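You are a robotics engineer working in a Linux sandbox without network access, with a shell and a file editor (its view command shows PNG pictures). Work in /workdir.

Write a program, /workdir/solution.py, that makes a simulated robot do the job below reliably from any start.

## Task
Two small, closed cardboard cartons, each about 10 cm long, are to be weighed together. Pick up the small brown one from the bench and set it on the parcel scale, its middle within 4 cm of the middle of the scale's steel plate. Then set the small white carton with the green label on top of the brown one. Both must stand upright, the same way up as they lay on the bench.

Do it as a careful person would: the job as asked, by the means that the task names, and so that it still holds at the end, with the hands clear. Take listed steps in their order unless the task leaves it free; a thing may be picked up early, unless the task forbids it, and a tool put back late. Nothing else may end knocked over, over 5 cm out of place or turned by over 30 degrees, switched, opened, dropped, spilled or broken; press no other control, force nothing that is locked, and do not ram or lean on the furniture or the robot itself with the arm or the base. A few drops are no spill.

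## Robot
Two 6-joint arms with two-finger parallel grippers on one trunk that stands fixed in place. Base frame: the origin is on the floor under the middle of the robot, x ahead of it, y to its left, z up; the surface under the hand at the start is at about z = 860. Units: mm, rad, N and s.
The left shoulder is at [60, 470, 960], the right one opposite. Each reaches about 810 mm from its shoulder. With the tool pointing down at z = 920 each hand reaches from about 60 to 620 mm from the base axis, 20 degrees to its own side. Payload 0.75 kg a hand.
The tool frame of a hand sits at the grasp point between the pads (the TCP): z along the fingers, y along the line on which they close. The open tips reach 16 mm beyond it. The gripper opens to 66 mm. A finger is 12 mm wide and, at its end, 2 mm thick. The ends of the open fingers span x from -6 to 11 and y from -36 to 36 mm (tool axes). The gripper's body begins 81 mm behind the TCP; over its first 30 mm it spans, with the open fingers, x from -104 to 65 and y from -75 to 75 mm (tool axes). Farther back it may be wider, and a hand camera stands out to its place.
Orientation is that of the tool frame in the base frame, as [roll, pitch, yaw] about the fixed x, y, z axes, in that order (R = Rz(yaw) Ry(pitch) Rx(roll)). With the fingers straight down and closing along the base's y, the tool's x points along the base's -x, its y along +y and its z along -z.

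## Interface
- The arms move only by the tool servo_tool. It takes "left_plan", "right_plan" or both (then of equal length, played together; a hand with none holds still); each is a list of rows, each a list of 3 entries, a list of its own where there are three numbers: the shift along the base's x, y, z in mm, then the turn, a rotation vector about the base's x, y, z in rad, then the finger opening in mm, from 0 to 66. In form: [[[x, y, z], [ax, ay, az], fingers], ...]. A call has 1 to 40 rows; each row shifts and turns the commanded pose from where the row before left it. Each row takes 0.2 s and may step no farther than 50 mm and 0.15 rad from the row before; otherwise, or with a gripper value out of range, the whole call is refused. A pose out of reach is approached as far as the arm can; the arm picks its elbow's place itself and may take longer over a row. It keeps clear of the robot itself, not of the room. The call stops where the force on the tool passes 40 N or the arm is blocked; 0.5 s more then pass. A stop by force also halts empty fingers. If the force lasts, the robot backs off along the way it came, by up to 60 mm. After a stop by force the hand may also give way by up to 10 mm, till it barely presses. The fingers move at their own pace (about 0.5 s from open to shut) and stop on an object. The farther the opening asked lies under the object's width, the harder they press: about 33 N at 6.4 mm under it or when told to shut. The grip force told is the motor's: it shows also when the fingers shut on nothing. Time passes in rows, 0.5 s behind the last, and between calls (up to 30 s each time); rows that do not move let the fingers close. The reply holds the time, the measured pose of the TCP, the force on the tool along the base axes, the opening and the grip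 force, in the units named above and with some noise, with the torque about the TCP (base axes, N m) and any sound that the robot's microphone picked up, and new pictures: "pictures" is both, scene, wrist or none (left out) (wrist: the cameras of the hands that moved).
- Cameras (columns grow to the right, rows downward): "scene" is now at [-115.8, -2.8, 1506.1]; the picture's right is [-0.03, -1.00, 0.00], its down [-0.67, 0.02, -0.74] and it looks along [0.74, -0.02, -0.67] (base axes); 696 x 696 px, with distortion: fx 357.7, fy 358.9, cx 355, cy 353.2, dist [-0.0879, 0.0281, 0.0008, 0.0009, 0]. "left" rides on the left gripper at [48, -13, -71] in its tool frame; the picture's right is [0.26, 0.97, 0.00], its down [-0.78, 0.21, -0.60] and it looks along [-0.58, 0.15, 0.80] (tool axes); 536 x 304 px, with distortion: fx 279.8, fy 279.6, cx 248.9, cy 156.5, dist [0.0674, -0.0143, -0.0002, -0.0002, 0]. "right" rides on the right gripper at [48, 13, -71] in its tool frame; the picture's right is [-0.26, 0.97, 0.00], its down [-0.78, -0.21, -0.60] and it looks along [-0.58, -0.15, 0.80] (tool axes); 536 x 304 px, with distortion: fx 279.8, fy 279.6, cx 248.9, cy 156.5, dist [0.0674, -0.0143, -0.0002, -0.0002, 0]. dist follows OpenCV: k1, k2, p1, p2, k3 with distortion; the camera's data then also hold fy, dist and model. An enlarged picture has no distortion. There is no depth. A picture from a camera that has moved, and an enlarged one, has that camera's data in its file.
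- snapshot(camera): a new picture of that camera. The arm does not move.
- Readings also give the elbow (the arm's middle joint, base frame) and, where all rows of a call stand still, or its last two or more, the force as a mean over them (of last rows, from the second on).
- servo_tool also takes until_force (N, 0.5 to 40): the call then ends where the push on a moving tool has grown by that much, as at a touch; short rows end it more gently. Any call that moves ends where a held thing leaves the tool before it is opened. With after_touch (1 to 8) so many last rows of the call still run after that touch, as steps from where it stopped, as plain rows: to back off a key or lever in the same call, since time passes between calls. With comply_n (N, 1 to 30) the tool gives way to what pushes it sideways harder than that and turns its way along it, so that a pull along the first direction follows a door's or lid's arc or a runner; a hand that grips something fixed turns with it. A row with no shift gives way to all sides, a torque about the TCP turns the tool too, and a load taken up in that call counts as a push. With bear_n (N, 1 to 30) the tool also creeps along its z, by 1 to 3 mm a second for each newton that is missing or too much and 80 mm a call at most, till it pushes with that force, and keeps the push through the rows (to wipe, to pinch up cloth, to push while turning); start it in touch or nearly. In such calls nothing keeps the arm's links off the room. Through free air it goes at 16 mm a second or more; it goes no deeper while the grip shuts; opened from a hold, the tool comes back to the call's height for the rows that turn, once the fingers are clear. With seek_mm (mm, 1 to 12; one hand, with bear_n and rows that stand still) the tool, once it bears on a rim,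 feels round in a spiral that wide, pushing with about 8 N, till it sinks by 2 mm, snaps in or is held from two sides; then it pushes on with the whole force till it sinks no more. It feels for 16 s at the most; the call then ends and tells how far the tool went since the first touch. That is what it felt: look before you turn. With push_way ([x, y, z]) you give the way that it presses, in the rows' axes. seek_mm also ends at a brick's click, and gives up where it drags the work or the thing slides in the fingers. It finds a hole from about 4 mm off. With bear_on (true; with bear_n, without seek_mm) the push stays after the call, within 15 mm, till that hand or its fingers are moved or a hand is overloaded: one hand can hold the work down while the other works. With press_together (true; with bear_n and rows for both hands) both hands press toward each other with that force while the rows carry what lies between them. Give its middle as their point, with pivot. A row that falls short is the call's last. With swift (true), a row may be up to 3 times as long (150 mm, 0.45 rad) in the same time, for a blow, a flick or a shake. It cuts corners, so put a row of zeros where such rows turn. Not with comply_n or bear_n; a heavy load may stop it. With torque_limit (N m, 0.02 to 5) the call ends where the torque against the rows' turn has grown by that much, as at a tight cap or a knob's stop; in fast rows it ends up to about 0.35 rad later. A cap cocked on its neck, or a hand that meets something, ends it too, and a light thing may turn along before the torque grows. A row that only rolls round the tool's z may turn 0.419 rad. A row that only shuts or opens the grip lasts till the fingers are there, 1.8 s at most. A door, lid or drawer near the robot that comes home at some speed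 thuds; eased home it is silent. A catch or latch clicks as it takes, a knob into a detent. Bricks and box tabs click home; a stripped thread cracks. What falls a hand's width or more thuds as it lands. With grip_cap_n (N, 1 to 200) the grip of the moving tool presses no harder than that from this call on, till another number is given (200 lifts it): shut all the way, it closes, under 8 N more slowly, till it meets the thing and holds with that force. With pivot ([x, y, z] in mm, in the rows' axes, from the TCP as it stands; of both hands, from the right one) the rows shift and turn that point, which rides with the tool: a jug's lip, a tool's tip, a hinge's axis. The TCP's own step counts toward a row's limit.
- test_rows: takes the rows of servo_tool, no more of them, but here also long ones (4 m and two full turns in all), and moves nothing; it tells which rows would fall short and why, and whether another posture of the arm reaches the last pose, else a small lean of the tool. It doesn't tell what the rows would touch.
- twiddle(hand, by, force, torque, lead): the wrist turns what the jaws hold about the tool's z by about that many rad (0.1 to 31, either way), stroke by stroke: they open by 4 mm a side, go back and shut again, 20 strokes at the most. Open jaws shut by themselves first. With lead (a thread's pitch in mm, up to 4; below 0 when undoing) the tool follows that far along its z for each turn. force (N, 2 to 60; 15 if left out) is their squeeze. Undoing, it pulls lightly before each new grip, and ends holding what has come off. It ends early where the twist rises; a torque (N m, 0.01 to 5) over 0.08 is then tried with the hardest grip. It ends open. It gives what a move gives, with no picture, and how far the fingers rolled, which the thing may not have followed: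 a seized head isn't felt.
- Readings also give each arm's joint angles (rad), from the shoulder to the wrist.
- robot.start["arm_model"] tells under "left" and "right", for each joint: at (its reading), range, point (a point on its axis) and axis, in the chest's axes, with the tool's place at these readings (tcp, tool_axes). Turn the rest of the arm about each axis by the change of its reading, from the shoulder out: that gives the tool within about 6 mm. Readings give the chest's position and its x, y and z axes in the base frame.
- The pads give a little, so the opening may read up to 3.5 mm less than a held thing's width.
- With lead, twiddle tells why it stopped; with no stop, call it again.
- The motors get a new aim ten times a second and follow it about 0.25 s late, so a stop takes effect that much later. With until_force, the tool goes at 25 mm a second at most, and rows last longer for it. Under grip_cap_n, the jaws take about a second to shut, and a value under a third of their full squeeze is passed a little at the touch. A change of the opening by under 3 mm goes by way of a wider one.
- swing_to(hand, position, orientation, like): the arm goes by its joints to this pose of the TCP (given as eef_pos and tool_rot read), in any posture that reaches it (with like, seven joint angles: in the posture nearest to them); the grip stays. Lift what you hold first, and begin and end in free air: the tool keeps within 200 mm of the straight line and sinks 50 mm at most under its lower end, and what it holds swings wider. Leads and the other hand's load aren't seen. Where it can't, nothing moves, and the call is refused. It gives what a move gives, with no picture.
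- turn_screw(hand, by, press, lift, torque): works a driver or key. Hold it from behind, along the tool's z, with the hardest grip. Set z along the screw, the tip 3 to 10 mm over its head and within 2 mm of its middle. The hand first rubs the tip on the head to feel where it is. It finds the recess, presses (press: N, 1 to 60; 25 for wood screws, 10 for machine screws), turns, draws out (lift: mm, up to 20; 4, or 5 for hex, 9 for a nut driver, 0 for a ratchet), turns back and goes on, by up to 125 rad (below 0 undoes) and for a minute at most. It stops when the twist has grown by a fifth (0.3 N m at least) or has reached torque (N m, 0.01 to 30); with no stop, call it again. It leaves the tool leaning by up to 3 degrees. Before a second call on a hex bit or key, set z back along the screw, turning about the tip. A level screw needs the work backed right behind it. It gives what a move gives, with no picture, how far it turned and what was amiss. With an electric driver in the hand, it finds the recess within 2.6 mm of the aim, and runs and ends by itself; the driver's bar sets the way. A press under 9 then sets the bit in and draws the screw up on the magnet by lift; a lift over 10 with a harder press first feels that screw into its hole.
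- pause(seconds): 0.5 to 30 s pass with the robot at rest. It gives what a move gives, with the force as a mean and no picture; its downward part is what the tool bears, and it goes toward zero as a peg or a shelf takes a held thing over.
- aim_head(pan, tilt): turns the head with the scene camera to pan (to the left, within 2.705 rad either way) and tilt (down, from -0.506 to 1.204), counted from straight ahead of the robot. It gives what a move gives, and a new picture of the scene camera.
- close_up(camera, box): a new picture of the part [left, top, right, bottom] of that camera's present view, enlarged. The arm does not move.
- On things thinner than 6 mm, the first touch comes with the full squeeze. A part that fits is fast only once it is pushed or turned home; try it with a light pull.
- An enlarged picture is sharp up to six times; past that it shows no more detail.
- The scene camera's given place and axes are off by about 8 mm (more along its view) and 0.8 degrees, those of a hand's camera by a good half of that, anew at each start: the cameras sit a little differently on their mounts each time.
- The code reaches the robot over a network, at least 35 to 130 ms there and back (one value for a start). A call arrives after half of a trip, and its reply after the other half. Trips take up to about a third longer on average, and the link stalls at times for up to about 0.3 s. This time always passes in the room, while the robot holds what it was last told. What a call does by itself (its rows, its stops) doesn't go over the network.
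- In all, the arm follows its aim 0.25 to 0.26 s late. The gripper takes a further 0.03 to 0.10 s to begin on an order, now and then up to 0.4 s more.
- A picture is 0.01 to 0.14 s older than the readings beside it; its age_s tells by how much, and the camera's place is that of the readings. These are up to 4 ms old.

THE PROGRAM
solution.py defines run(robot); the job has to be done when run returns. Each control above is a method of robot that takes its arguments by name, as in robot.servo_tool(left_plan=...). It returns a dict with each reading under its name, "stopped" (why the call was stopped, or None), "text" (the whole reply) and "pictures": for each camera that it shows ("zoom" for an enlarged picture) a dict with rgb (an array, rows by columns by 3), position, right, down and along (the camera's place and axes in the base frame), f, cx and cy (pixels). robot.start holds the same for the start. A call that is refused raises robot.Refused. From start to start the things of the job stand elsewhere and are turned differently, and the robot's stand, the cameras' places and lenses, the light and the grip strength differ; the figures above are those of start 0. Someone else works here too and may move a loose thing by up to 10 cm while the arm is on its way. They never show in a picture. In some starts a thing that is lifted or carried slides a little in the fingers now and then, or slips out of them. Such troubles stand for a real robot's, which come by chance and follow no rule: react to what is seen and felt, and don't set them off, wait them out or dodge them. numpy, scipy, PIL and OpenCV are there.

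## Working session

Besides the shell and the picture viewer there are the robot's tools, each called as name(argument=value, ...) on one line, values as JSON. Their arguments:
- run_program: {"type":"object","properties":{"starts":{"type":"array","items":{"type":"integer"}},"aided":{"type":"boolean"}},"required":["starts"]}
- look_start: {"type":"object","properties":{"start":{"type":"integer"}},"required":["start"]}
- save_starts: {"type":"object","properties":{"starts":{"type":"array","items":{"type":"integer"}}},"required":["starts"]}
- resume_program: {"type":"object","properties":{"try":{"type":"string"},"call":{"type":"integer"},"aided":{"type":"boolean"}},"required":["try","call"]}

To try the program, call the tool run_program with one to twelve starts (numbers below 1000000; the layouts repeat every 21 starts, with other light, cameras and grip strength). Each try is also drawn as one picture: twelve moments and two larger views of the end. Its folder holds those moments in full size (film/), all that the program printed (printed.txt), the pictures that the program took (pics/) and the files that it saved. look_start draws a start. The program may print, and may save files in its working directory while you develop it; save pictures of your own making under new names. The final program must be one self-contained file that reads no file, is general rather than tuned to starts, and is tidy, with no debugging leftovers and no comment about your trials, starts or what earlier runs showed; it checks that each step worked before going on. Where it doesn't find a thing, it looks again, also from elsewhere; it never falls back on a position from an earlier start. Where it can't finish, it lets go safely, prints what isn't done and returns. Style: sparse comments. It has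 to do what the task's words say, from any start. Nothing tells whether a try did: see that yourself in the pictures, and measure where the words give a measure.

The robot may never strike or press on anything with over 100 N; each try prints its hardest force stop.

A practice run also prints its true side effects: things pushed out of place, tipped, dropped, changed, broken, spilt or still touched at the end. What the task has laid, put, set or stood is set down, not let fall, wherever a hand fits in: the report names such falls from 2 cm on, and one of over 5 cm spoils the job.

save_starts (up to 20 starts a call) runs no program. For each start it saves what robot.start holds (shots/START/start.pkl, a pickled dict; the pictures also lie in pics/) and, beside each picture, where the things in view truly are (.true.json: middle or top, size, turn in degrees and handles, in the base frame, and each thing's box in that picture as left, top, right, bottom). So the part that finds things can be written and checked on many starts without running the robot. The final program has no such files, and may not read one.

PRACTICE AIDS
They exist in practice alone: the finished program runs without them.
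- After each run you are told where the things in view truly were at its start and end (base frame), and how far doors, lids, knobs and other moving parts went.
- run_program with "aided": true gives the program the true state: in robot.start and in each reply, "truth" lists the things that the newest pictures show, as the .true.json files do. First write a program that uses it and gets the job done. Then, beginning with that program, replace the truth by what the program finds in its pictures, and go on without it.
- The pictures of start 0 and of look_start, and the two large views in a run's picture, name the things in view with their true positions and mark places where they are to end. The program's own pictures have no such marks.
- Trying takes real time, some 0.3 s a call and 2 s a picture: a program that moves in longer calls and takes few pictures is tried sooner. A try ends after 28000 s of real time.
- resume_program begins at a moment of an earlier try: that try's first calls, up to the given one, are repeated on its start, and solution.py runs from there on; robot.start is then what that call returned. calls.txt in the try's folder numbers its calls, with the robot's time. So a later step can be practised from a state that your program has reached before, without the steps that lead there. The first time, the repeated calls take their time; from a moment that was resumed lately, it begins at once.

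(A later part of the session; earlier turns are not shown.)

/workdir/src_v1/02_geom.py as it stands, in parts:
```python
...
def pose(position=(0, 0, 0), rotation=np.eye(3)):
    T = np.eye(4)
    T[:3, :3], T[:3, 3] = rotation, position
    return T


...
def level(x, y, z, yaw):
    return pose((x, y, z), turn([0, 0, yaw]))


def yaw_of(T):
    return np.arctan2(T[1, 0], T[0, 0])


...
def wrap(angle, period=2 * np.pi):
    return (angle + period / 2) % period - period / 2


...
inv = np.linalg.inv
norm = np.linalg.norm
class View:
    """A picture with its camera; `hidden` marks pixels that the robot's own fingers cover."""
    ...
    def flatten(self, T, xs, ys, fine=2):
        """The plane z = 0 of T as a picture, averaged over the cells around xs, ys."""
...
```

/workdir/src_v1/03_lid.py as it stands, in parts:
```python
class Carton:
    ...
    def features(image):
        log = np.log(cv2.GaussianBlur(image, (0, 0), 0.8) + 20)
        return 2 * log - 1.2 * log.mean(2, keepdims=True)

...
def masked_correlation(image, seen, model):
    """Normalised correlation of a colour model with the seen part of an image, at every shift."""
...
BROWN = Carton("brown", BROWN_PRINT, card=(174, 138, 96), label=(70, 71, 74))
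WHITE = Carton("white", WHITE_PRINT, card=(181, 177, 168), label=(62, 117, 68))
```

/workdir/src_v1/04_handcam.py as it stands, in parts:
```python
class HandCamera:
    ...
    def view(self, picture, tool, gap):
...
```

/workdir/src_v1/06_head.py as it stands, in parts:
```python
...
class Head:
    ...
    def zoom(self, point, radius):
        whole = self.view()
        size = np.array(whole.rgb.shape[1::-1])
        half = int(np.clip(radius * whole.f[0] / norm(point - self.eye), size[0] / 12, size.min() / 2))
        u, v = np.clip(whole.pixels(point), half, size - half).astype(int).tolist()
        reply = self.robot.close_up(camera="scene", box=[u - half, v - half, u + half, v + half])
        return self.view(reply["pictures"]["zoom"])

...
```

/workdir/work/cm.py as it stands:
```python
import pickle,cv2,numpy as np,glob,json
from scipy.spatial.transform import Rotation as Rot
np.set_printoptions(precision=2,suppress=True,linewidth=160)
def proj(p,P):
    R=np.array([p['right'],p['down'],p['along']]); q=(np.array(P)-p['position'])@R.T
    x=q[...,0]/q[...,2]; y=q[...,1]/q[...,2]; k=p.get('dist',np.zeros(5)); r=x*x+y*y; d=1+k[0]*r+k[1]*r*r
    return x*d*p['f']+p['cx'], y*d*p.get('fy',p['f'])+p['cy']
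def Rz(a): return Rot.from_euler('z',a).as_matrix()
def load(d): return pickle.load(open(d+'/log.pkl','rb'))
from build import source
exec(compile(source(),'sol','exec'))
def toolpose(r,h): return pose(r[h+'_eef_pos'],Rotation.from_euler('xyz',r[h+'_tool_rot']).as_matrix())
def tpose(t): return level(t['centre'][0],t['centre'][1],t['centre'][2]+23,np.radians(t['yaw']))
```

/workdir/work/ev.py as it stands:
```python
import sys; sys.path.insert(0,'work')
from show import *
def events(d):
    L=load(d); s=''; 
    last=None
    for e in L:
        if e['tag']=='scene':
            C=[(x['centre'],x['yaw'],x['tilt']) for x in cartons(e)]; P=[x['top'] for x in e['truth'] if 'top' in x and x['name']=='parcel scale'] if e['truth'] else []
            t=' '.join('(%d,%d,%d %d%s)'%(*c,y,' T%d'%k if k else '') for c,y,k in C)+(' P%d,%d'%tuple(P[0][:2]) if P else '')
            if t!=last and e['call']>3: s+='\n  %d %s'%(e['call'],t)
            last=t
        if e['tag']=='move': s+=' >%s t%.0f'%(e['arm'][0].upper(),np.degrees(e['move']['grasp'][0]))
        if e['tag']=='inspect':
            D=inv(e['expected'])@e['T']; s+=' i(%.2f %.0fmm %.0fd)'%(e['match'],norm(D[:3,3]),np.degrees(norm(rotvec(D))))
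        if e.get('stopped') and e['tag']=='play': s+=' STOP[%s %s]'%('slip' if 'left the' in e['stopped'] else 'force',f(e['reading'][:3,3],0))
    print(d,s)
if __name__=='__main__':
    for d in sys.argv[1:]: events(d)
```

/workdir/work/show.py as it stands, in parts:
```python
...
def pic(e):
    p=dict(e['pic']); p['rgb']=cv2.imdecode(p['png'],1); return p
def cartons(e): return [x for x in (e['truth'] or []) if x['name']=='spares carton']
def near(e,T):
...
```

```bash
cd /workdir && python work/ev.py runs/012_start{4,7,8,9} | cut -c1-230; python work/show.py runs/012_start8 move,play,grip,miss,sight 60 112 | cut -c1-170
```

```text
runs/012_start4  >L t0 i(0.96 1mm 1d) i(0.97 0mm 0d) i(0.97 0mm 0d)
  45 (310,60,882 76) (434,115,882 115) P440,-188 >R t20 i(0.92 2mm 1d) i(0.88 0mm 1d) i(0.88 0mm 1d) i(0.89 1mm 0d) i(0.93 0mm 0d) i(0.96 0mm 0d)
  91 (452,-189,938 -62) (434,115,882 115) P440,-188 >L t0 i(0.94 1mm 1d) i(0.96 0mm 0d)
  129 (452,-189,938 -62) (321,55,882 89) P440,-188 >R t20 i(0.93 1mm 1d) i(0.89 1mm 0d) i(0.89 1mm 0d) i(0.90 0mm 0d)
  172 (452,-189,938 -62) (459,-193,983 118) P440,-188
runs/012_start7  >L t0
  20 (387,30,882 158) (529,177,882 153) P457,-196 >L t5 i(0.98 2mm 0d) i(0.91 1mm 1d) i(0.85 1mm 0d)
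  64 (321,33,882 -149) (529,177,882 153) P457,-196 >R t15 i(0.92 2mm 1d) i(0.93 1mm 0d) i(0.95 0mm 0d) i(0.96 1mm 0d) i(0.98 1mm 0d)
  109 (463,-198,938 112) (529,177,882 153) P457,-196 >L t5 i(0.98 1mm 1d) i(0.99 0mm 0d) i(0.98 0mm 0d)
  150 (463,-198,938 112) (321,58,882 89) P457,-196 >R t20 i(0.94 1mm 1d) i(0.90 0mm 0d) i(0.88 1mm 0d) i(0.90 1mm 0d)
  193 (463,-198,938 112) (467,-203,983 111) P457,-196
runs/012_start8  >L t50
  13 (274,123,882 34) (571,104,882 6) P466,-94 >R t35 i(0.92 1mm 0d) i(0.91 2mm 0d) i(0.87 3mm 1d) i(0.92 4mm 1d)
  57 (469,-90,938 90) (571,104,882 6) P466,-94 >L t30
  85 (469,-90,938 90) (571,104,882 7) P466,-94 >L t-30 >L t40
  131 (469,-90,938 90) (570,102,882 8) P466,-94 >L t45 >L t30 >L t-30
  198 (469,-90,938 90) (569,101,882 8) P466,-94 >L t25
  222 (469,-90,938 90) (569,99,882 9) P466,-94 >L t-20
  245 (469,-90,938 90) (569,98,882 11) P466,-94 >L t20
  283 (469,-90,938 90) (569,97,882 12) P466,-94 >L t30 >L t50 >L t35 >L t-30 >L t-35
runs/012_start9  >L t0 i(0.90 2mm 1d) i(0.93 27mm 1d) STOP[slip [313 135 926]]
  39 (316,135,882 -104) (611,305,882 -21) P561,-76 >R t35 i(0.70 0mm 0d) STOP[slip [391 101 984]]
  75 (356,126,882 -132) (611,305,882 -21) P561,-76 >R t40 >L t20 i(0.98 1mm 1d) i(0.98 0mm 0d)
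  137 (321,117,882 -120) (611,305,882 -21) P561,-76 >R t35 i(0.70 0mm 0d) STOP[slip [387 87 983]]
  168 (345,128,890 -143 T90) (611,305,882 -21) P561,-76
61 move left c18.3 t30 s0 d19 l0.0 from[564 109 906] to[290 150 906] -90
62 play l z[481.2 92.9 964.3] lag[8.4 7.1 7.7] s-+-++-[-24 -2 5][1.1 1.0 1.2 1.2] F[-14 20 -4] g65.9 
63 grip l z[481.3 92.7 964.5] lag[8.3 7.3 7.5] s-+-++-[-3 1 -29][1.1 1.0 1.1 1.2] F[-13 18 -4] g65.9 
63 sight m0.95 d[2.2 -7.3 4.3] rot[0.3 0.3 0.0] skew[0.0 0.0 0.0] true[571 104 905]
64 play l z[547.9 99.7 957.4] lag[2.8 -0.4 1.5] s++--++[-3 1 -29][1.1 1.0 1.1 1.2] F[-22 21 -5] g65.9 
65 grip l z[548.2 99.5 957.3] lag[2.5 -0.2 1.6] s++--++[2 14 -64][1.1 1.0 1.0 1.2] F[-22 20 -5] g65.9 
65 sight m0.99 d[2.4 0.5 -2.1] rot[0.4 -0.1 0.2] skew[-0.3 -0.3 -0.0] true[571 104 905]
65 miss [3.9 0.7 -2.8] c30
66 play l z[555.7 98.7 944.2] lag[0.5 1.1 0.6] s++-+--[2 14 -64][1.1 1.0 1.0 1.2] F[-23 20 -4] g65.9 
67 grip l z[556.0 98.6 944.3] lag[0.2 1.2 0.5] s++-+--[2 10 -53][1.1 1.0 1.0 1.2] F[-22 20 -4] g65.9 
67 sight m0.99 d[-0.0 0.0 -0.6] rot[0.2 -0.1 0.1] skew[-0.8 -0.2 -0.2] true[571 104 905]
67 miss [0.1 -1.0 -0.3] c18
68 play l z[559.9 99.0 935.5] lag[-1.1 1.0 -1.4] s++++--[2 10 -53][1.1 1.0 1.0 1.2] F[4 -5 6] g65.9 
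69 play l z[558.8 102.2 929.0] lag[-0.0 -2.2 5.1] s-++++-[1 11 -50][1.1 1.0 1.0 1.2] F[8 -7 7] g65.9 
70 play l z[560.2 101.6 936.2] lag[-1.4 -1.6 -2.1] s----+-[-0 13 -60][1.1 1.0 1.0 1.2] F[-2 4 -10] g65.9 
71 grip l z[559.7 101.4 937.2] lag[-0.9 -1.4 -3.1] s----+-[-1 9 -50][1.1 1.0 1.2 1.2] F[-2 3 -8] g65.9 
71 sight m0.97 d[-0.1 0.1 0.2] rot[0.1 0.0 -0.0] skew[-0.9 -0.1 -0.3] true[571 104 905]
71 miss [-2.5 1.2 -1.9] c8
72 play l z[559.4 99.7 935.5] lag[-0.7 0.4 -1.2] s--+---[-1 9 -50][1.1 1.0 1.2 1.2] F[25 -24 2] g65.9 
73 grip l z[559.3 99.7 935.4] lag[-0.6 0.4 -1.1] s--+---[-3 8 -48][1.1 1.0 1.2 1.0] F[26 -24 1] g65.9 
73 sight m0.97 d[-0.0 -0.3 -0.1] rot[-0.0 0.1 0.2] skew[-1.1 -0.1 -0.3] true[571 104 905]
73 miss [-1.1 -0.1 -0.7] c8
74 play l z[558.5 100.1 925.8] lag[2.2 0.1 0.9] s+++---[-3 8 -48][1.1 1.0 1.2 1.0] F[-3 1 4] g65.9 
75 play l z[561.0 99.1 919.0] lag[1.7 1.3 0.0] s++++--[-1 10 -49][1.1 1.0 1.2 1.0] F[4 -5 6] g65.9 
76 play l z[564.8 100.9 910.0] lag[-0.0 -0.3 1.4] s++++--[2 13 -51][1.1 1.0 1.2 1.0] F[2 -2 5] g65.8 
77 play l z[569.1 101.9 907.8] lag[-2.3 -1.1 -4.1] s++++--[3 11 -48][1.1 1.0 1.2 1.0] F[5 -5 8] g65.9 
78 play l z[571.8 103.7 904.4] lag[-3.0 -2.7 -8.3] s+++---[2 12 -49][1.1 1.0 1.2 1.0] F[-12 13 8] g65.4 
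79 play l z[570.7 104.7 903.9] lag[-3.2 -3.9 -3.0] s-++++-[-0 2 -49][1.1 1.0 1.2 1.0] F[-11 15 2] g65.8 
80 play l z[564.3 100.1 911.2] lag[0.9 0.5 -1.6] s--++++[-3 -2 -44][1.1 1.2 1.2 1.0] F[2 -1 -8] g65.9 
81 play l z[562.3 98.2 919.4] lag[0.6 2.1 -1.1] s---+++[-5 -1 -38][1.0 1.2 1.2 1.0] F[-2 3 -10] g65.9 
82 play l z[560.6 99.4 929.9] lag[-0.0 0.6 -2.9] s---+++[-5 1 -38][1.0 1.2 1.3 1.0] F[5 -4 -6] g65.9 
83 play l z[549.9 99.0 964.8] lag[0.9 -0.2 -1.1] s----++[-3 1 -43][1.0 1.2 1.1 1.0] F[-2 3 -9] g65.9 
84 play l z[231.7 520.8 1097.1] lag[-1.7 -0.8 -17.1] s+-++++[-2 3 -45][0.9 1.2 1.1 1.0] F[12 2 8] g65.9 
88 move left c19.6 t-30 s0 d19 l0.0 from[566 104 906] to[290 150 906] 90
89 play l z[540.4 95.2 959.0] lag[8.1 7.2 13.0] s-+---+[-24 0 9][1.0 1.2 1.1 1.2] F[-21 20 -5] g65.9 
90 grip l z[540.4 95.0 959.1] lag[8.1 7.4 12.9] s-+---+[-8 -24 25][1.0 1.1 1.0 1.2] F[-16 19 -4] g65.9 
90 sight m0.99 d[5.4 -2.8 1.7] rot[1.5 -0.1 0.0] skew[-1.0 -0.2 -0.4] true[571 104 905]
91 play l z[552.2 94.2 947.7] lag[3.8 4.4 3.9] s++-+++[-8 -24 25][1.0 1.1 1.0 1.2] F[-24 23 -7] g65.9 
92 grip l z[552.5 94.2 947.7] lag[3.5 4.4 3.9] s++-+++[-3 -28 33][1.0 0.9 1.0 1.2] F[-22 23 -5] g65.9 
92 sight m0.99 d[-0.2 0.6 -0.6] rot[0.4 -0.6 -0.1] skew[-2.5 -0.2 -0.5] true[571 104 905]
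92 miss [-4.5 4.4 0.9] c30
93 play l z[557.2 94.5 938.5] lag[1.4 4.8 0.2] s++++--[-3 -28 33][1.0 0.9 1.0 1.2] F[6 -6 8] g65.9 
94 grip l z[557.3 94.9 937.6] lag[1.3 4.4 1.1] s++++--[4 -40 51][1.0 1.0 1.0 1.3] F[4 -4 7] g65.9 
94 sight m0.99 d[0.1 0.4 -0.1] rot[0.2 -0.0 0.0] skew[-2.9 0.4 -0.4] true[571 104 905]
94 miss [-2.1 4.5 -0.1] c18
95 play l z[561.1 99.5 928.4] lag[0.2 0.4 0.2] s+-++--[4 -40 51][1.0 1.0 1.0 1.3] F[24 -24 -0] g65.9 
96 grip l z[561.2 99.6 928.6] lag[0.1 0.3 -0.0] s+-++--[4 -40 56][1.1 1.0 1.0 0.9] F[22 -22 -0] g65.9 
96 sight m0.97 d[-0.1 0.5 0.3] rot[0.1 -0.2 -0.0] skew[-3.1 0.4 -0.4] true[571 104 905]
96 miss [-0.2 0.8 0.2] c8
97 play l z[562.8 102.0 919.8] lag[0.3 -1.8 2.0] s++++--[4 -40 56][1.1 1.0 1.0 0.9] F[7 -8 6] g65.9 
98 play l z[564.1 102.2 913.0] lag[0.8 -1.7 2.1] s++-+--[3 -34 46][1.1 1.0 1.0 0.9] F[-22 21 -2] g65.9 
99 play l z[567.2 102.3 910.0] lag[-0.5 -1.5 -1.7] s++-+--[3 -32 38][1.1 1.0 1.0 0.9] F[-22 20 -0] g65.7 
100 play l z[571.1 102.5 908.7] lag[-2.7 -1.4 -7.1] s++++--[2 -35 39][1.1 1.0 1.0 0.9] F[9 -10 13] g65.2 
101 play l z[572.5 102.3 908.4] lag[-2.3 -0.9 -13.5] s+++---[-1 -41 30][1.1 1.0 1.0 0.9] F[-1 2 10] g64.9 
102 play l z[572.2 102.5 908.1] lag[-3.3 -1.2 -8.4] s-+--+-[-1 -43 25][1.1 1.0 1.0 0.9] F[-17 20 0] g65.1 
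103 play l z[569.7 101.2 910.2] lag[-3.1 -0.2 -1.8] s-+-+++[-4 -39 20][1.1 1.2 1.0 0.9] F[-18 20 -3] g65.7 
104 play l z[564.5 97.4 924.2] lag[-0.2 3.3 -7.1] s----++[-4 -35 23][1.1 1.2 0.9 0.9] F[2 -0 -8] g66.0 
105 play l z[562.0 99.3 928.9] lag[-0.0 1.2 -3.1] s--++++[-3 -33 33][1.0 1.2 1.0 0.9] F[17 -14 -3] g66.0 
106 play l z[551.5 98.4 961.4] lag[0.7 1.0 1.1] s----++[-4 -32 37][1.0 1.2 1.0 0.6] F[-1 1 -9] g66.0 
107 play l z[229.0 522.4 1079.6] lag[1.0 -2.4 0.4] s+-+-+-[-3 -31 34][1.0 1.2 1.1 0.6] F[10 0 6] g66.0 
111 move left c20.1 t40 s12 d12 l0.0 from[568 104 906] to[320 150 906] -135
112 play l z[491.3 89.6 969.1] lag[9.5 6.7 9.9] s-+-++-[-22 -5 14][1.0 1.2 1.1 0.8] F[-13 19 -3] g66.0 
```

```bash
cd /workdir && ls runs/012_start8/pics | head -60 | tr '\n' ' '; ls runs/012_start8/film; python - <<'E'
import sys; sys.path.insert(0,'work')
from show import *
L=load('runs/012_start8')
P=[pic(e)['rgb'][...,::-1] for e in L if e['tag']=='sight' and e['call'] in (63,73,90,96)]
cv2.imwrite('work/m.png',np.vstack([np.hstack(P[:2]),np.hstack(P[2:])]))
E
```

```text
000_left.json 000_left.png 000_right.json 000_right.png 000_scene.json 000_scene.png 001_scene.json 001_scene.png 005_scene.json 005_scene.png 006_zoom.json 006_zoom.png 007_zoom.json 007_zoom.png 008_zoom.json 008_zoom.png 010_zoom.json 010_zoom.png 011_zoom.json 011_zoom.png 014_left.json 014_left.png 017_scene.json 017_scene.png 018_zoom.json 018_zoom.png 019_zoom.json 019_zoom.png 020_zoom.json 020_zoom.png 021_zoom.json 021_zoom.png 022_zoom.json 022_zoom.png 026_right.json 026_right.png 028_right.json 028_right.png 031_right.json 031_right.png 033_right.json 033_right.png 042_right.json 042_right.png 046_right.json 046_right.png 049_right.json 049_right.png 051_right.json 051_right.png 071_scene.json 071_scene.png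 072_zoom.json 072_zoom.png 073_zoom.json 073_zoom.png 074_zoom.json 074_zoom.png 075_zoom.json 075_zoom.png 00_0s.png
01_37s.png
02_69s.png
03_115s.png
04_156s.png
05_205s.png
06_268s.png
07_357s.png
08_446s.png
09_511s.png
10_554s.png
11_592s.png
```

View /workdir/work/m.png

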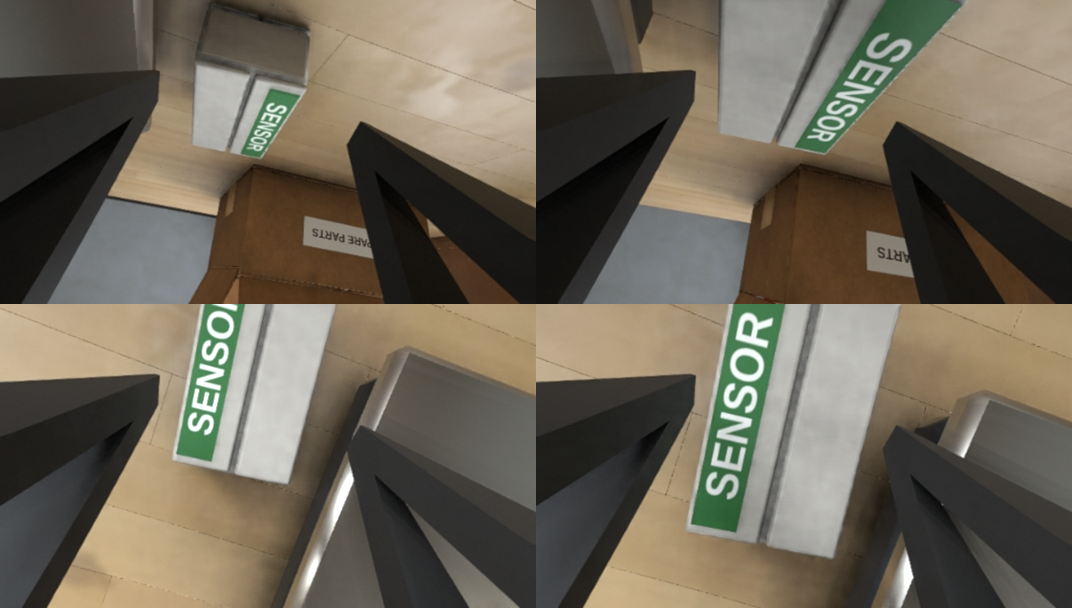

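```bash
cd /workdir && python work/show.py runs/012_start9 move,play,grip,inspect 18 36 | cut -c1-200;python work/show.py runs/012_start9 move,play,grip,inspect 60 74 | cut -c1-200; python work/show.py runs/012_start9 move,play,grip,inspect 155 166 | cut -c1-200; sed -n '20,34p;62,72p;156,164p' runs/012_start9/calls.txt | tr '\n' ';'
```

```text
18 play l z[405.4 266.2 926.8] lag[-0.5 -0.3 -1.5] s+++--+[-6 0 -8][1.0 0.9 1.0 1.1] F[1 -1 6] g65.9 
19 play l z[404.4 266.0 918.1] lag[0.4 -0.1 -0.0] s+++--+[-6 2 -6][1.0 0.9 1.0 1.1] F[1 -2 6] g65.9 
20 play l z[405.1 265.7 910.9] lag[-0.3 0.2 -0.0] s++++-+[-7 2 -7][1.0 0.9 1.0 1.1] F[2 -1 6] g65.9 
21 play l z[405.3 266.3 903.8] lag[-0.6 -0.4 -0.1] s++++--[-7 2 -5][1.0 0.9 1.0 1.1] F[2 -2 6] g65.9 
22 play l z[404.9 266.2 896.1] lag[-0.2 -0.3 0.4] s++++--[-8 3 -5][1.0 0.9 1.0 1.1] F[2 -1 6] g65.9 
23 play l z[404.5 266.6 888.8] lag[0.1 -0.7 0.5] s+++---[-7 1 -3][1.0 0.9 1.0 1.1] F[2 -1 5] g65.9 
24 grip l z[404.6 266.6 888.4] lag[0.0 -0.7 0.9] s+++---[-6 1 -2][1.0 0.9 1.0 1.1] F[4 -3 12] g59.5 
25 grip l z[404.6 266.6 888.4] lag[0.0 -0.7 0.9] s+++---[-6 1 -2][1.0 0.9 1.0 1.1] F[5 -2 12] g59.5 
25 inspect m0.90 d[-1.2 -1.3 -0.0] rot[-0.6 -0.4 -0.1] y-1.3 [([405.0, 266.0, 882.0], -89.0, 0), ([611.0, 305.0, 882.0], -21.0, 0)]
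26 play l z[405.5 265.7 920.1] lag[-0.9 0.2 1.2] s+---+-[-6 1 -2][1.0 0.9 1.0 1.1] F[-0 1 -11] g59.5 
27 play l z[315.6 136.6 917.4] lag[-0.5 -1.5 0.7] s-+-++-[-5 -3 5][1.1 0.9 1.2 1.1] F[-8 14 -2] g59.5 
28 grip l z[315.6 136.5 917.4] lag[-0.5 -1.4 0.7] s-+-++-[-5 -2 -0][1.1 0.9 1.1 1.1] F[-8 12 -3] g59.5 
28 inspect m0.93 d[-0.6 1.1 -27.1] rot[-1.0 0.7 -0.3] y-0.5 [([317.0, 137.0, 883.0], -104.0, 1), ([611.0, 305.0, 882.0], -21.0, 0)]
29 play l z[314.7 135.0 929.7] lag[-0.8 -0.1 -0.4] s---++-[-5 -2 -0][1.1 0.9 1.1 1.1] F[1 1 -8] g60.2 
30 play l z[313.3 135.0 926.5] lag[0.6 -0.1 -1.2] s-+++--[-7 -4 -3][1.0 0.9 1.1 1.1] F[-0 0 -2] g0.0 stopped in row 1 (left hand): the held thing left the tool; the commanded pose is now the measured 
31 play l z[314.7 134.8 926.8] lag[-1.4 0.2 -0.3] soooooo[-7 -4 -3][1.0 0.9 1.1 1.1] F[1 0 -3] g0.0 
32 grip l z[315.1 133.9 927.2] lag[-1.8 1.1 -0.7] soooooo[-2 0 0][1.0 0.9 1.1 1.1] F[3 -1 -4] g65.9 
33 play l z[313.2 133.2 933.1] lag[0.0 1.8 -1.6] s+---++[-2 0 0][1.0 0.9 1.1 1.1] F[0 -2 -8] g65.9 
34 play l z[312.3 134.1 941.4] lag[0.8 1.0 -0.9] s+---++[1 1 1][1.0 0.9 1.1 1.1] F[0 -2 -8] g65.9 
35 play l z[313.4 134.3 950.9] lag[-0.4 0.9 -1.4] s+---++[5 3 -2][1.0 0.9 1.0 1.1] F[-1 -1 -9] g65.9 
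36 play l z[313.4 134.4 958.5] lag[-0.5 0.9 -0.0] s---++-[4 3 1][0.9 0.9 1.1 1.1] F[0 0 -8] g65.9 
60 play r z[315.0 135.1 903.5] lag[0.5 -0.5 -4.3] s+++--+[14 5 -20][1.0 0.9 1.1 1.2] F[4 6 6] g65.9 
61 play r z[315.2 135.9 889.7] lag[0.6 0.7 2.2] s++-+--[12 11 -20][1.0 0.9 1.1 1.2] F[-10 -24 1] g65.9 
62 play r z[315.6 138.3 885.1] lag[0.6 0.4 -0.4] s++-+--[12 9 -22][1.0 0.9 1.1 1.2] F[-10 -23 0] g65.9 
63 grip r z[315.3 139.9 885.1] lag[0.9 -1.2 -0.4] s++-+--[14 12 -25][1.0 0.9 1.1 1.2] F[-10 -22 1] g59.5 
64 grip r z[315.3 140.0 885.1] lag[0.9 -1.3 -0.4] s++-+--[14 12 -25][1.0 0.9 1.1 1.2] F[-10 -21 2] g59.5 
64 inspect m0.70 d[-0.0 -0.0 0.0] rot[0.0 0.0 -0.0] y0.0 [([317.0, 136.0, 883.0], -103.0, 0), ([611.0, 305.0, 882.0], -21.0, 0)]
65 play r z[316.9 139.7 905.6] lag[-0.7 -1.0 11.1] s+---++[14 12 -25][1.0 0.9 1.1 1.2] F[0 -2 -13] g59.5 
66 play r z[316.2 138.7 910.0] lag[-0.0 0.0 6.7] s+-++--[13 6 -13][1.1 0.9 1.4 1.2] F[14 32 -4] g59.5 
67 play r z[390.6 101.3 984.4] lag[-5.6 -2.3 -8.4] s-++--+[14 3 -6][1.2 0.9 1.4 0.9] F[-7 -15 -8] g0.0 stopped in row 11 (right hand): the held thing left the tool; the commanded pose is now the measu
68 grip r z[390.3 101.9 988.2] lag[0.3 -0.6 -3.8] soooooo[14 3 -6][1.2 0.9 1.4 0.9] F[-10 -16 -7] g66.0 
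69 play r z[391.5 104.0 1002.3] lag[-1.5 -4.1 -13.1] so-+-+o[14 3 -6][1.2 0.9 1.4 0.9] F[9 13 -2] g66.0 
70 play r z[389.2 100.6 1006.5] lag[-0.3 -3.3 -8.8] s--+++-[5 3 14][1.2 0.9 1.4 0.9] F[16 27 4] g66.0 
71 play r z[388.2 95.2 1009.2] lag[-0.5 -0.5 -2.9] s--+++-[0 -0 23][1.1 0.9 1.4 0.9] F[13 22 1] g66.0 
72 play r z[386.7 92.9 1014.8] lag[-0.1 -0.7 0.0] s---+++[-1 -0 26][1.1 0.9 1.4 0.7] F[-2 -2 -9] g66.0 
73 play r z[382.3 84.7 1044.0] lag[0.8 -0.5 -2.6] s---+++[-1 -6 30][1.0 0.9 1.3 0.7] F[-2 -2 -10] g66.0 
74 play r z[226.4 -518.1 1098.4] lag[3.6 -1.9 -18.4] s--+-+-[-3 -3 28][1.0 0.9 1.3 0.7] F[10 -2 7] g66.0 
155 play r z[321.2 119.4 885.8] lag[-0.0 0.6 -0.4] s-+---+[-5 25 -22][1.0 0.9 1.2 0.9] F[-9 -21 1] g66.0 
156 grip r z[322.5 120.3 886.2] lag[-1.3 -0.3 -0.8] s-+---+[-5 27 -21][1.0 0.9 1.2 0.9] F[-4 -9 3] g59.5 
157 grip r z[322.5 120.3 886.2] lag[-1.3 -0.3 -0.8] s-+---+[-5 27 -21][1.0 0.9 1.2 0.9] F[-3 -7 3] g59.5 
157 inspect m0.70 d[0.0 0.0 0.0] rot[0.0 0.0 -0.0] y0.0 [([324.0, 116.0, 883.0], -120.0, 0), ([611.0, 305.0, 882.0], -21.0, 0)]
158 play r z[323.4 120.7 906.5] lag[-2.2 -0.7 10.9] s---++-[-5 27 -21][1.0 0.9 1.2 0.9] F[-0 -3 -12] g59.5 
159 play r z[322.6 120.5 913.5] lag[-1.4 -0.5 3.9] s--++--[-6 16 -9][1.1 0.9 1.4 0.9] F[12 29 -5] g59.5 
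160 play r z[387.3 86.8 982.8] lag[-0.3 -2.0 -6.3] s--++--[-7 16 -2][1.2 0.9 1.4 0.8] F[1 2 2] g0.0 stopped in row 9 (right hand): the held thing left the tool; the commanded pose is now the measured 
161 grip r z[387.2 86.8 982.7] lag[0.1 0.0 0.1] soooooo[-7 16 -2][1.2 0.9 1.4 0.8] F[1 2 2] g66.2 
162 play r z[387.9 86.0 984.6] lag[-1.5 -0.5 3.0] so--o+-[-7 16 -2][1.2 0.9 1.4 0.8] F[-4 -6 -8] g66.2 
163 play r z[387.0 82.8 996.9] lag[-2.1 0.5 -0.8] s+-+-++[-2 -1 1][1.2 0.9 1.3 0.8] F[6 9 -4] g66.2 
164 play r z[383.7 81.2 1008.2] lag[-0.4 -0.2 -3.5] s+-+-++[3 -9 10][1.1 0.9 1.3 0.8] F[13 22 1] g66.2 
165 play r z[382.1 77.8 1015.6] lag[-0.4 0.9 -2.3] s+---++[3 -8 10][1.1 0.9 1.3 0.8] F[-0 -3 -9] g66.2 
166 play r z[377.5 71.6 1042.7] lag[-0.7 0.0 -2.8] s+--++-[3 -8 8][1.0 0.9 1.3 0.8] F[-0 -3 -9] g66.2 
20 36.7 s servo_tool;21 37.5 s servo_tool;22 38.2 s servo_tool;23 39.0 s servo_tool;24 40.5 s servo_tool;25 41.3 s servo_tool;26 43.1 s servo_tool;27 46.1 s servo_tool;28 46.8 s servo_tool;29 47.9 s servo_tool;30 49.1 s servo_tool;31 49.8 s servo_tool;32 51.6 s servo_tool;33 52.3 s servo_tool;34 53.0 s servo_tool;62 92.9 s servo_tool;63 94.5 s servo_tool;64 95.2 s servo_tool;65 96.7 s servo_tool;66 97.5 s servo_tool;67 100.4 s servo_tool;68 102.2 s servo_tool;69 103.1 s servo_tool;70 103.8 s servo_tool;71 104.6 s servo_tool;72 105.3 s servo_tool;156 217.8 s servo_tool;157 218.5 s servo_tool;158 220.1 s servo_tool;159 220.9 s servo_tool;160 223.9 s servo_tool;161 225.7 s servo_tool;162 226.4 s servo_tool;163 227.2 s servo_tool;164 227.9 s servo_tool;
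```

View /workdir/runs/012_start9/film.png

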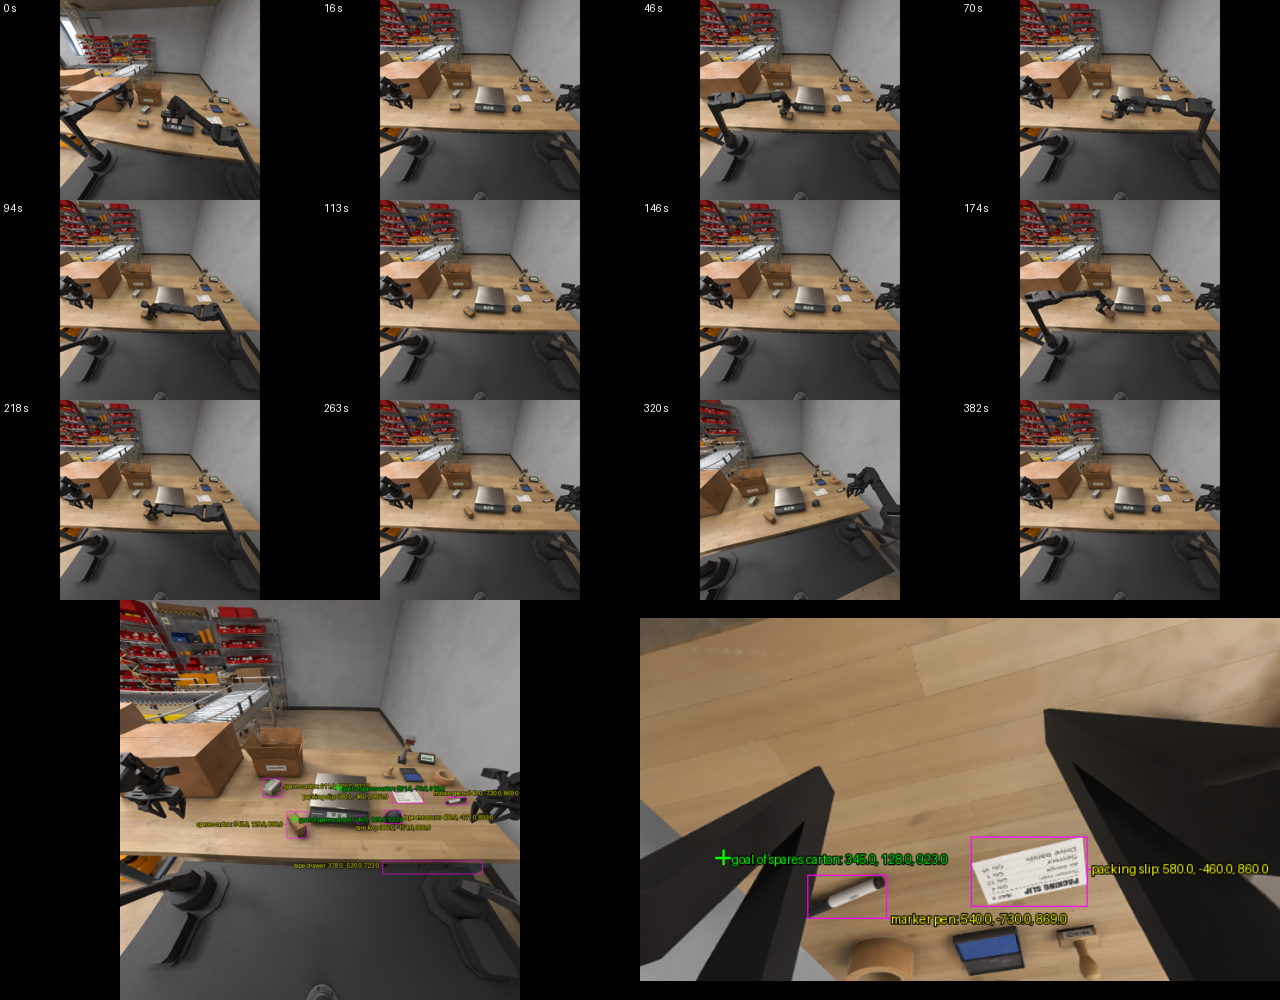

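```bash
cd /workdir && python work/show.py runs/012_start10 lid,guess,plate 0 30 | cut -c1-150; python - <<'E'
import sys; sys.path.insert(0,'work')
from show import *
L=load('runs/012_start10')
S=[pic(e)['rgb'][...,::-1] for e in L if e['tag']=='scene'][1]
P=[pic(e)['rgb'][...,::-1] for e in L if e['tag']=='lid' and e['name']=='brown'][0]
cv2.imwrite('work/m.png',np.hstack([S,cv2.resize(P,(696,696))]))
E
```

```text
5 plate [497 -147 897] [0.88 1.00 0.62 0.58]
6 guess 0.88 [494 139 926]
7 lid white m0.99 [490 138 930] err[-2 11 25] 1.0 lean3
8 guess 0.89 [638 -116 926]
9 lid brown m0.00 [664 -120 906] err[172 -247 1] 119.0 lean0
10 lid brown m0.00 [591 -109 962] err[99 -236 57] 119.0 lean0
10 guess 0.88 [633 -90 926]
11 lid brown m0.00 [659 -93 906] err[167 -220 1] 119.0 lean0
12 lid brown m0.00 [587 -84 962] err[95 -211 57] 119.0 lean0
12 guess 0.85 [641 -150 926]
13 lid brown m0.00 [667 -155 906] err[175 -282 1] 109.0 lean0
14 lid brown m0.00 [594 -141 962] err[102 -268 57] 109.0 lean0
14 guess 0.83 [638 -126 926]
15 lid brown m0.00 [664 -130 906] err[172 -257 1] 109.0 lean0
16 lid brown m0.00 [591 -118 962] err[99 -245 57] 109.0 lean0
17 guess 0.89 [638 -114 926]
18 lid brown m0.00 [664 -118 906] err[172 -245 1] 119.0 lean0
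19 lid brown m0.00 [591 -107 962] err[99 -234 57] 119.0 lean0
19 guess 0.89 [643 -140 926]
20 lid brown m0.00 [669 -145 906] err[177 -272 1] 119.0 lean0
21 lid brown m0.00 [596 -132 962] err[104 -259 57] 119.0 lean0
21 guess 0.84 [414 -312 926]
22 lid brown m0.00 [432 -322 906] err[-60 -449 1] 29.0 lean0
23 lid brown m0.00 [381 -292 962] err[-111 -419 57] 29.0 lean0
23 guess 0.83 [752 -399 926]
24 lid brown m0.00 [782 -413 906] err[290 -540 1] -161.0 lean0
26 plate [498 -156 919] [1.00 1.00 0.75 1.00]
27 lid white m0.99 [486 128 925] err[-6 1 20] 1.0 lean2
28 guess 0.89 [638 -116 926]
29 lid brown m0.00 [664 -120 906] err[172 -247 1] 119.0 lean0
30 lid brown m0.00 [591 -109 962] err[99 -236 57] 119.0 lean0
30 guess 0.88 [633 -90 926]
```

View /workdir/work/m.png

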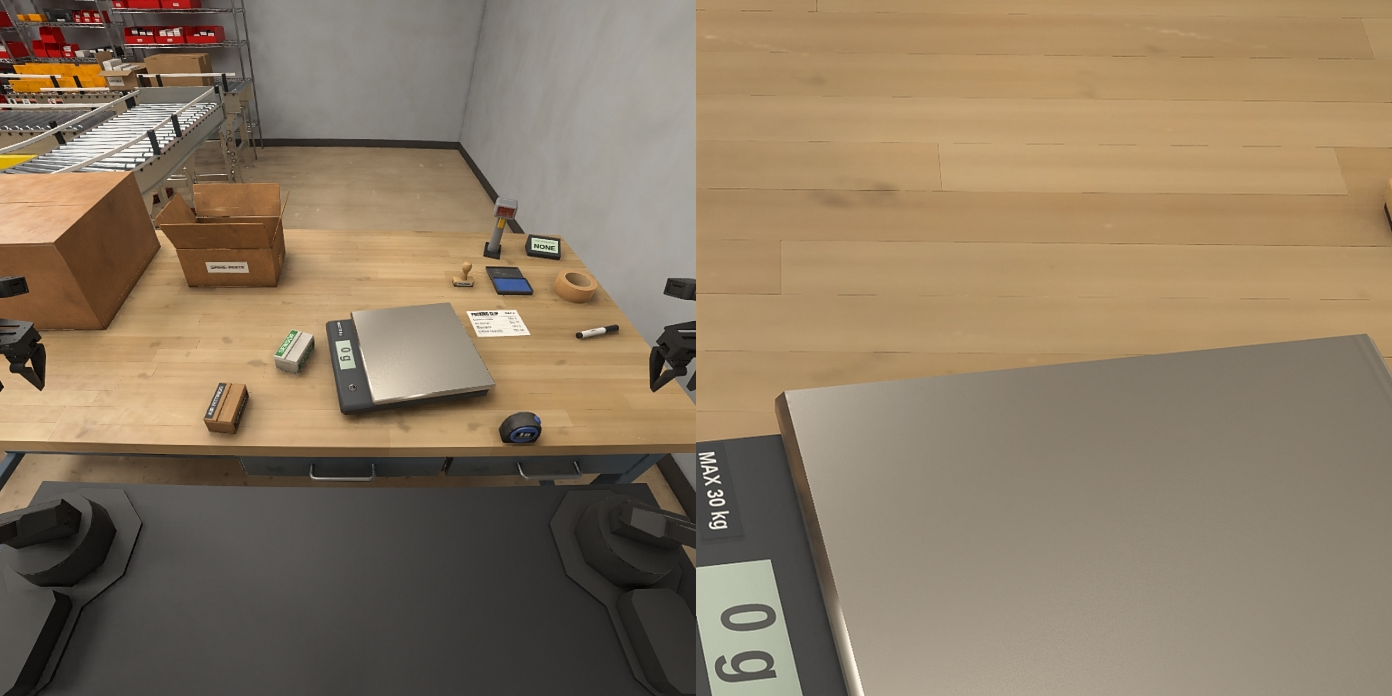

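```bash
cd /workdir && python - <<'E'
import sys; sys.path.insert(0,'work')
from show import *
import glob
T=[]
for s in range(21):
    d=pickle.load(open('shots/%d/start.pkl'%s,'rb')); p=d['pictures']['scene']
    tj=json.load(open(glob.glob('shots/%d/pics/*scene*.true.json'%s)[0]))
    tj=tj if isinstance(tj,list) else tj.get('things',tj)
    C=[x for x in tj if x['name']=='spares carton']
    v=View(p); im=v.flatten(tpose(C[0]),np.arange(-70,70,1.),np.arange(-50,50,1.))[0][::-1,:,::-1].astype('u1').copy()
    cv2.putText(im,str(s),(2,12),0,.4,(0,0,255)); T.append(im)
z=[f for f in sorted(glob.glob('runs/012_start10/pics/*zoom.png'))][:5]; print(z)
Z=cv2.imread(z[3])
M=np.vstack([np.hstack(T[i:i+7]) for i in (0,7,14)])
cv2.imwrite('work/m.png',np.hstack([M,cv2.resize(Z[Z.shape[0]//2:,:Z.shape[1]//2+80],(380,300))]))
E
```

```text
['runs/012_start10/pics/006_zoom.png', 'runs/012_start10/pics/007_zoom.png', 'runs/012_start10/pics/008_zoom.png', 'runs/012_start10/pics/010_zoom.png', 'runs/012_start10/pics/011_zoom.png']
```

View /workdir/work/m.png

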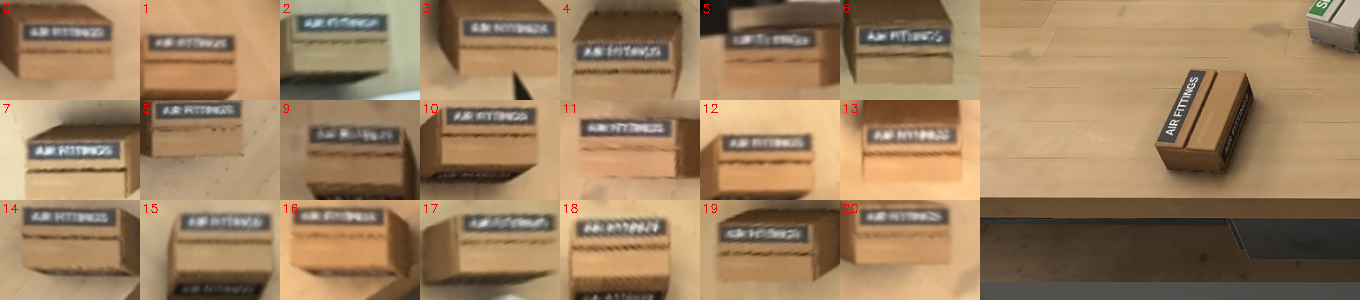

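```bash
cd /workdir && cat > work/t6.py <<'E'
import sys; sys.path.insert(0,'work')
from show import *
from multiprocessing import Pool
cv2.setNumThreads(1)
def cands(c,view,planes,reach,cell,ridge):
    model = c.features(cv2.resize(c.lid, None, fx=1 / cell, fy=1 / cell, interpolation=cv2.INTER_AREA))
    h, w = model.shape[:2]; n = int(reach / cell)
    xs, ys = [(np.arange(size + 2 * n) - n - (size - 1) / 2) * cell for size in (w, h)]
    found = {r:[] for r in ridge}
    for T in planes:
        image, seen = view.flatten(T, xs, ys)
        s0 = masked_correlation(c.features(image), seen, model)
        for r in ridge:
            k=int(r[1]/cell); score=s0-r[0]*np.maximum(np.roll(s0,k,1),np.roll(s0,-k,1)).clip(0)
            for _ in range(4):
                i, j = np.unravel_index(score.argmax(), score.shape)
                found[r].append((float(score[i, j]), T @ pose(((j - n) * cell, (i - n) * cell, 0))))
                cv2.circle(score, (int(j), int(i)), int(25 / cell), -1, -1)
    out={}
    for r in ridge:
        keep=[]
        for s,T in sorted(found[r],key=lambda i:-i[0]):
            if all(abs(T-U)[:3].dot([40,0,0,1]).max()>25 for _,U in keep): keep.append((s,T))
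        out[r]=keep[:30]
    return out
R=[(0,60),(.5,60),(.8,60),(.5,90),(.8,90)]
def one(s):
    d=pickle.load(open('shots/%d/start.pkl'%s,'rb')); p=d['pictures']['scene']
    tj=json.load(open(glob.glob('shots/%d/pics/*scene*.true.json'%s)[0])); tj=tj if isinstance(tj,list) else tj.get('things',tj)
    C=[x for x in tj if x['name']=='spares carton']; v=View(p); res=[]
    for c,t in zip((BROWN,WHITE),C):
        planes=[level(470,180,926,y) for y in np.arange(36)*np.pi/18]; G=tpose(t)
        o=cands(c,v,planes,330,3,R); row=[]
        for r in R:
            k=[i for i,(sc,T) in enumerate(o[r]) if norm((T-G)[:2,3])<70 and abs(wrap(yaw_of(T)-yaw_of(G)))<.25]
            row.append((k[0],o[r][k[0]][0]) if k else (99,0))
        res.append(row)
    return res
if __name__=='__main__':
    with Pool(8) as P: A=P.map(one,range(40))
    for c in(0,1):
        for k,r in enumerate(R):
            x=np.array([a[c][k] for a in A if len(a)==2]); print(c,r,x[:,0].astype(int).tolist(),np.sort(x[:,1])[:5])
E
nproc; time python work/t6.py
```

```text
2
0 (0, 60) [0, 6, 0, 0, 0, 0, 0, 0, 0, 0, 0, 0, 0, 0, 0, 0, 0, 0, 0, 0, 0, 0, 0, 0, 0, 0, 0, 0, 0, 0, 1, 0, 0, 0, 0, 0, 0, 0, 0, 0] [0.73 0.79 0.79 0.79 0.81]
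0 (0.5, 60) [0, 4, 0, 0, 0, 0, 0, 0, 0, 0, 0, 0, 1, 0, 0, 0, 0, 0, 0, 0, 0, 0, 0, 0, 0, 0, 0, 0, 0, 0, 0, 1, 0, 0, 0, 0, 0, 0, 0, 0] [0.59 0.63 0.64 0.64 0.65]
0 (0.8, 60) [0, 2, 1, 0, 2, 7, 1, 0, 0, 0, 2, 1, 1, 1, 0, 0, 0, 0, 1, 0, 0, 1, 0, 0, 1, 1, 0, 0, 0, 0, 1, 3, 0, 1, 1, 0, 0, 1, 0, 0] [0.47 0.54 0.54 0.54 0.55]
0 (0.5, 90) [0, 2, 0, 0, 0, 3, 0, 0, 0, 0, 0, 0, 0, 0, 0, 0, 0, 0, 0, 0, 0, 0, 0, 0, 0, 0, 0, 0, 0, 0, 0, 0, 0, 0, 0, 0, 0, 0, 0, 0] [0.67 0.72 0.78 0.78 0.78]
0 (0.8, 90) [0, 1, 0, 0, 0, 10, 0, 0, 0, 0, 0, 0, 0, 0, 0, 0, 0, 0, 0, 0, 0, 0, 0, 0, 0, 0, 0, 0, 0, 0, 0, 0, 0, 0, 0, 0, 0, 0, 0, 0] [0.58 0.72 0.72 0.74 0.75]
1 (0, 60) [0, 0, 0, 99, 0, 99, 0, 99, 99, 0, 99, 0, 99, 0, 0, 0, 0, 99, 0, 0, 99, 0, 0, 0, 0, 0, 0, 0, 0, 0, 0, 99, 0, 99, 0, 0, 0, 0, 0, 0] [0. 0. 0. 0. 0.]
1 (0.5, 60) [0, 0, 0, 99, 0, 99, 0, 99, 99, 0, 99, 0, 99, 0, 0, 0, 0, 99, 0, 0, 99, 0, 0, 0, 0, 0, 0, 0, 0, 0, 0, 99, 0, 99, 1, 0, 0, 0, 0, 0] [0. 0. 0. 0. 0.]
1 (0.8, 60) [0, 0, 0, 99, 0, 99, 0, 99, 99, 0, 99, 0, 99, 0, 4, 0, 0, 99, 0, 0, 99, 0, 0, 0, 0, 0, 0, 0, 0, 0, 0, 99, 0, 99, 4, 0, 0, 0, 0, 0] [0. 0. 0. 0. 0.]
1 (0.5, 90) [0, 0, 0, 99, 0, 99, 0, 99, 99, 0, 99, 0, 99, 0, 0, 0, 0, 99, 0, 0, 99, 0, 0, 0, 0, 0, 0, 0, 0, 0, 0, 99, 0, 99, 0, 0, 0, 0, 0, 0] [0. 0. 0. 0. 0.]
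1 (0.8, 90) [0, 0, 0, 99, 0, 99, 1, 99, 99, 0, 99, 0, 99, 0, 9, 0, 0, 99, 0, 0, 27, 0, 0, 0, 0, 0, 9, 23, 0, 0, 0, 99, 0, 99, 8, 0, 0, 0, 0, 0] [0. 0. 0. 0. 0.]
real	3m9.019s
user	5m18.896s
sys	0m47.318s
```

```bash
cd /workdir
python - <<'E'
import sys,re; sys.path.insert(0,'work')
from show import *
for d in sorted(glob.glob('runs/0[01][6789012]_start*')):
    try: L=load(d)
    except Exception: continue
    if not L or not isinstance(L[0],dict) or 'tag' not in L[0]: continue
    out=[]; t0=None
    for e in L:
        if e['tag']=='move': t0=None; mv=e['move']
        if e['tag']=='inspect':
            D=inv(e['expected'])@e['T']
            if t0 is None:
                t0=e['clock']; p0=e['reading'][:3,3]; F=re.search(e['arm']+r'_finger_force: (.*)',e['text']).group(1); out.append('| %s%.0f F%.0f'%(e['arm'][0],np.degrees(mv['grasp'][0]),float(F)))
            elif abs(D[2,3])>3: out.append('s%.0f@%.0fs'%(-D[2,3],e['clock']-t0))
        if e['tag']=='play' and e['stopped'] and 'left the' in e['stopped']: out.append('OUT@%.0fs d%.0f z%.0f'%(e['clock']-(t0 or 0),norm((e['reading'][:3,3]-p0)[:2]),e['reading'][2,3]-p0[2]))
    print(d[5:],' '.join(out))
E
```

```text
006_start0 | r35 F33 s6@10s | l5 F33 s6@5s | r20 F33
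007_start1 | l25 F24 | r35 F24
007_start17 | l-5 F24 OUT@5s d68 z71 | l-5 F24 s3@8s | r15 F24 s6@9s | r40 F24
007_start2 | l0 F33 | r25 F33 | l50 F33 | r30 F33
007_start3 | r35 F33 | l40 F33 s9@11s | r35 F33 OUT@6s d26 z72 | r35 F33 s9@10s
007_start5 | l10 F33 s26@10s | r15 F33 s18@7s
007_start6 | l0 F34 | r25 F33 | l20 F33 | r35 F33 s6@11s
011_start1 | l5 F24 | r40 F24 | l55 F24 | r40 F24
011_start17 | l0 F23 s4@14s | r20 F24 | l35 F23 s8@14s | r25 F24
011_start2 | l0 F33 OUT@3s d0 z34 | l0 F33 | r35 F33 | l55 F33 | r40 F32
011_start5 | l0 F33 s3@14s | r20 F33 s6@16s s6@20s | l55 F32
011_start6 | l0 F32 | r35 F34 s6@10s | l45 F33 | r35 F33
012_start10 
012_start4 | l0 F26 | r20 F27 | l0 F27 | r20 F27
012_start7 | l5 F33 | r15 F33 | l5 F33 | r20 F32
012_start8 | r35 F33
012_start9 | l0 F34 s27@6s OUT@8s d160 z38 | r35 F33 OUT@5s d85 z99 | l20 F34 | r35 F33 OUT@5s d73 z97
```

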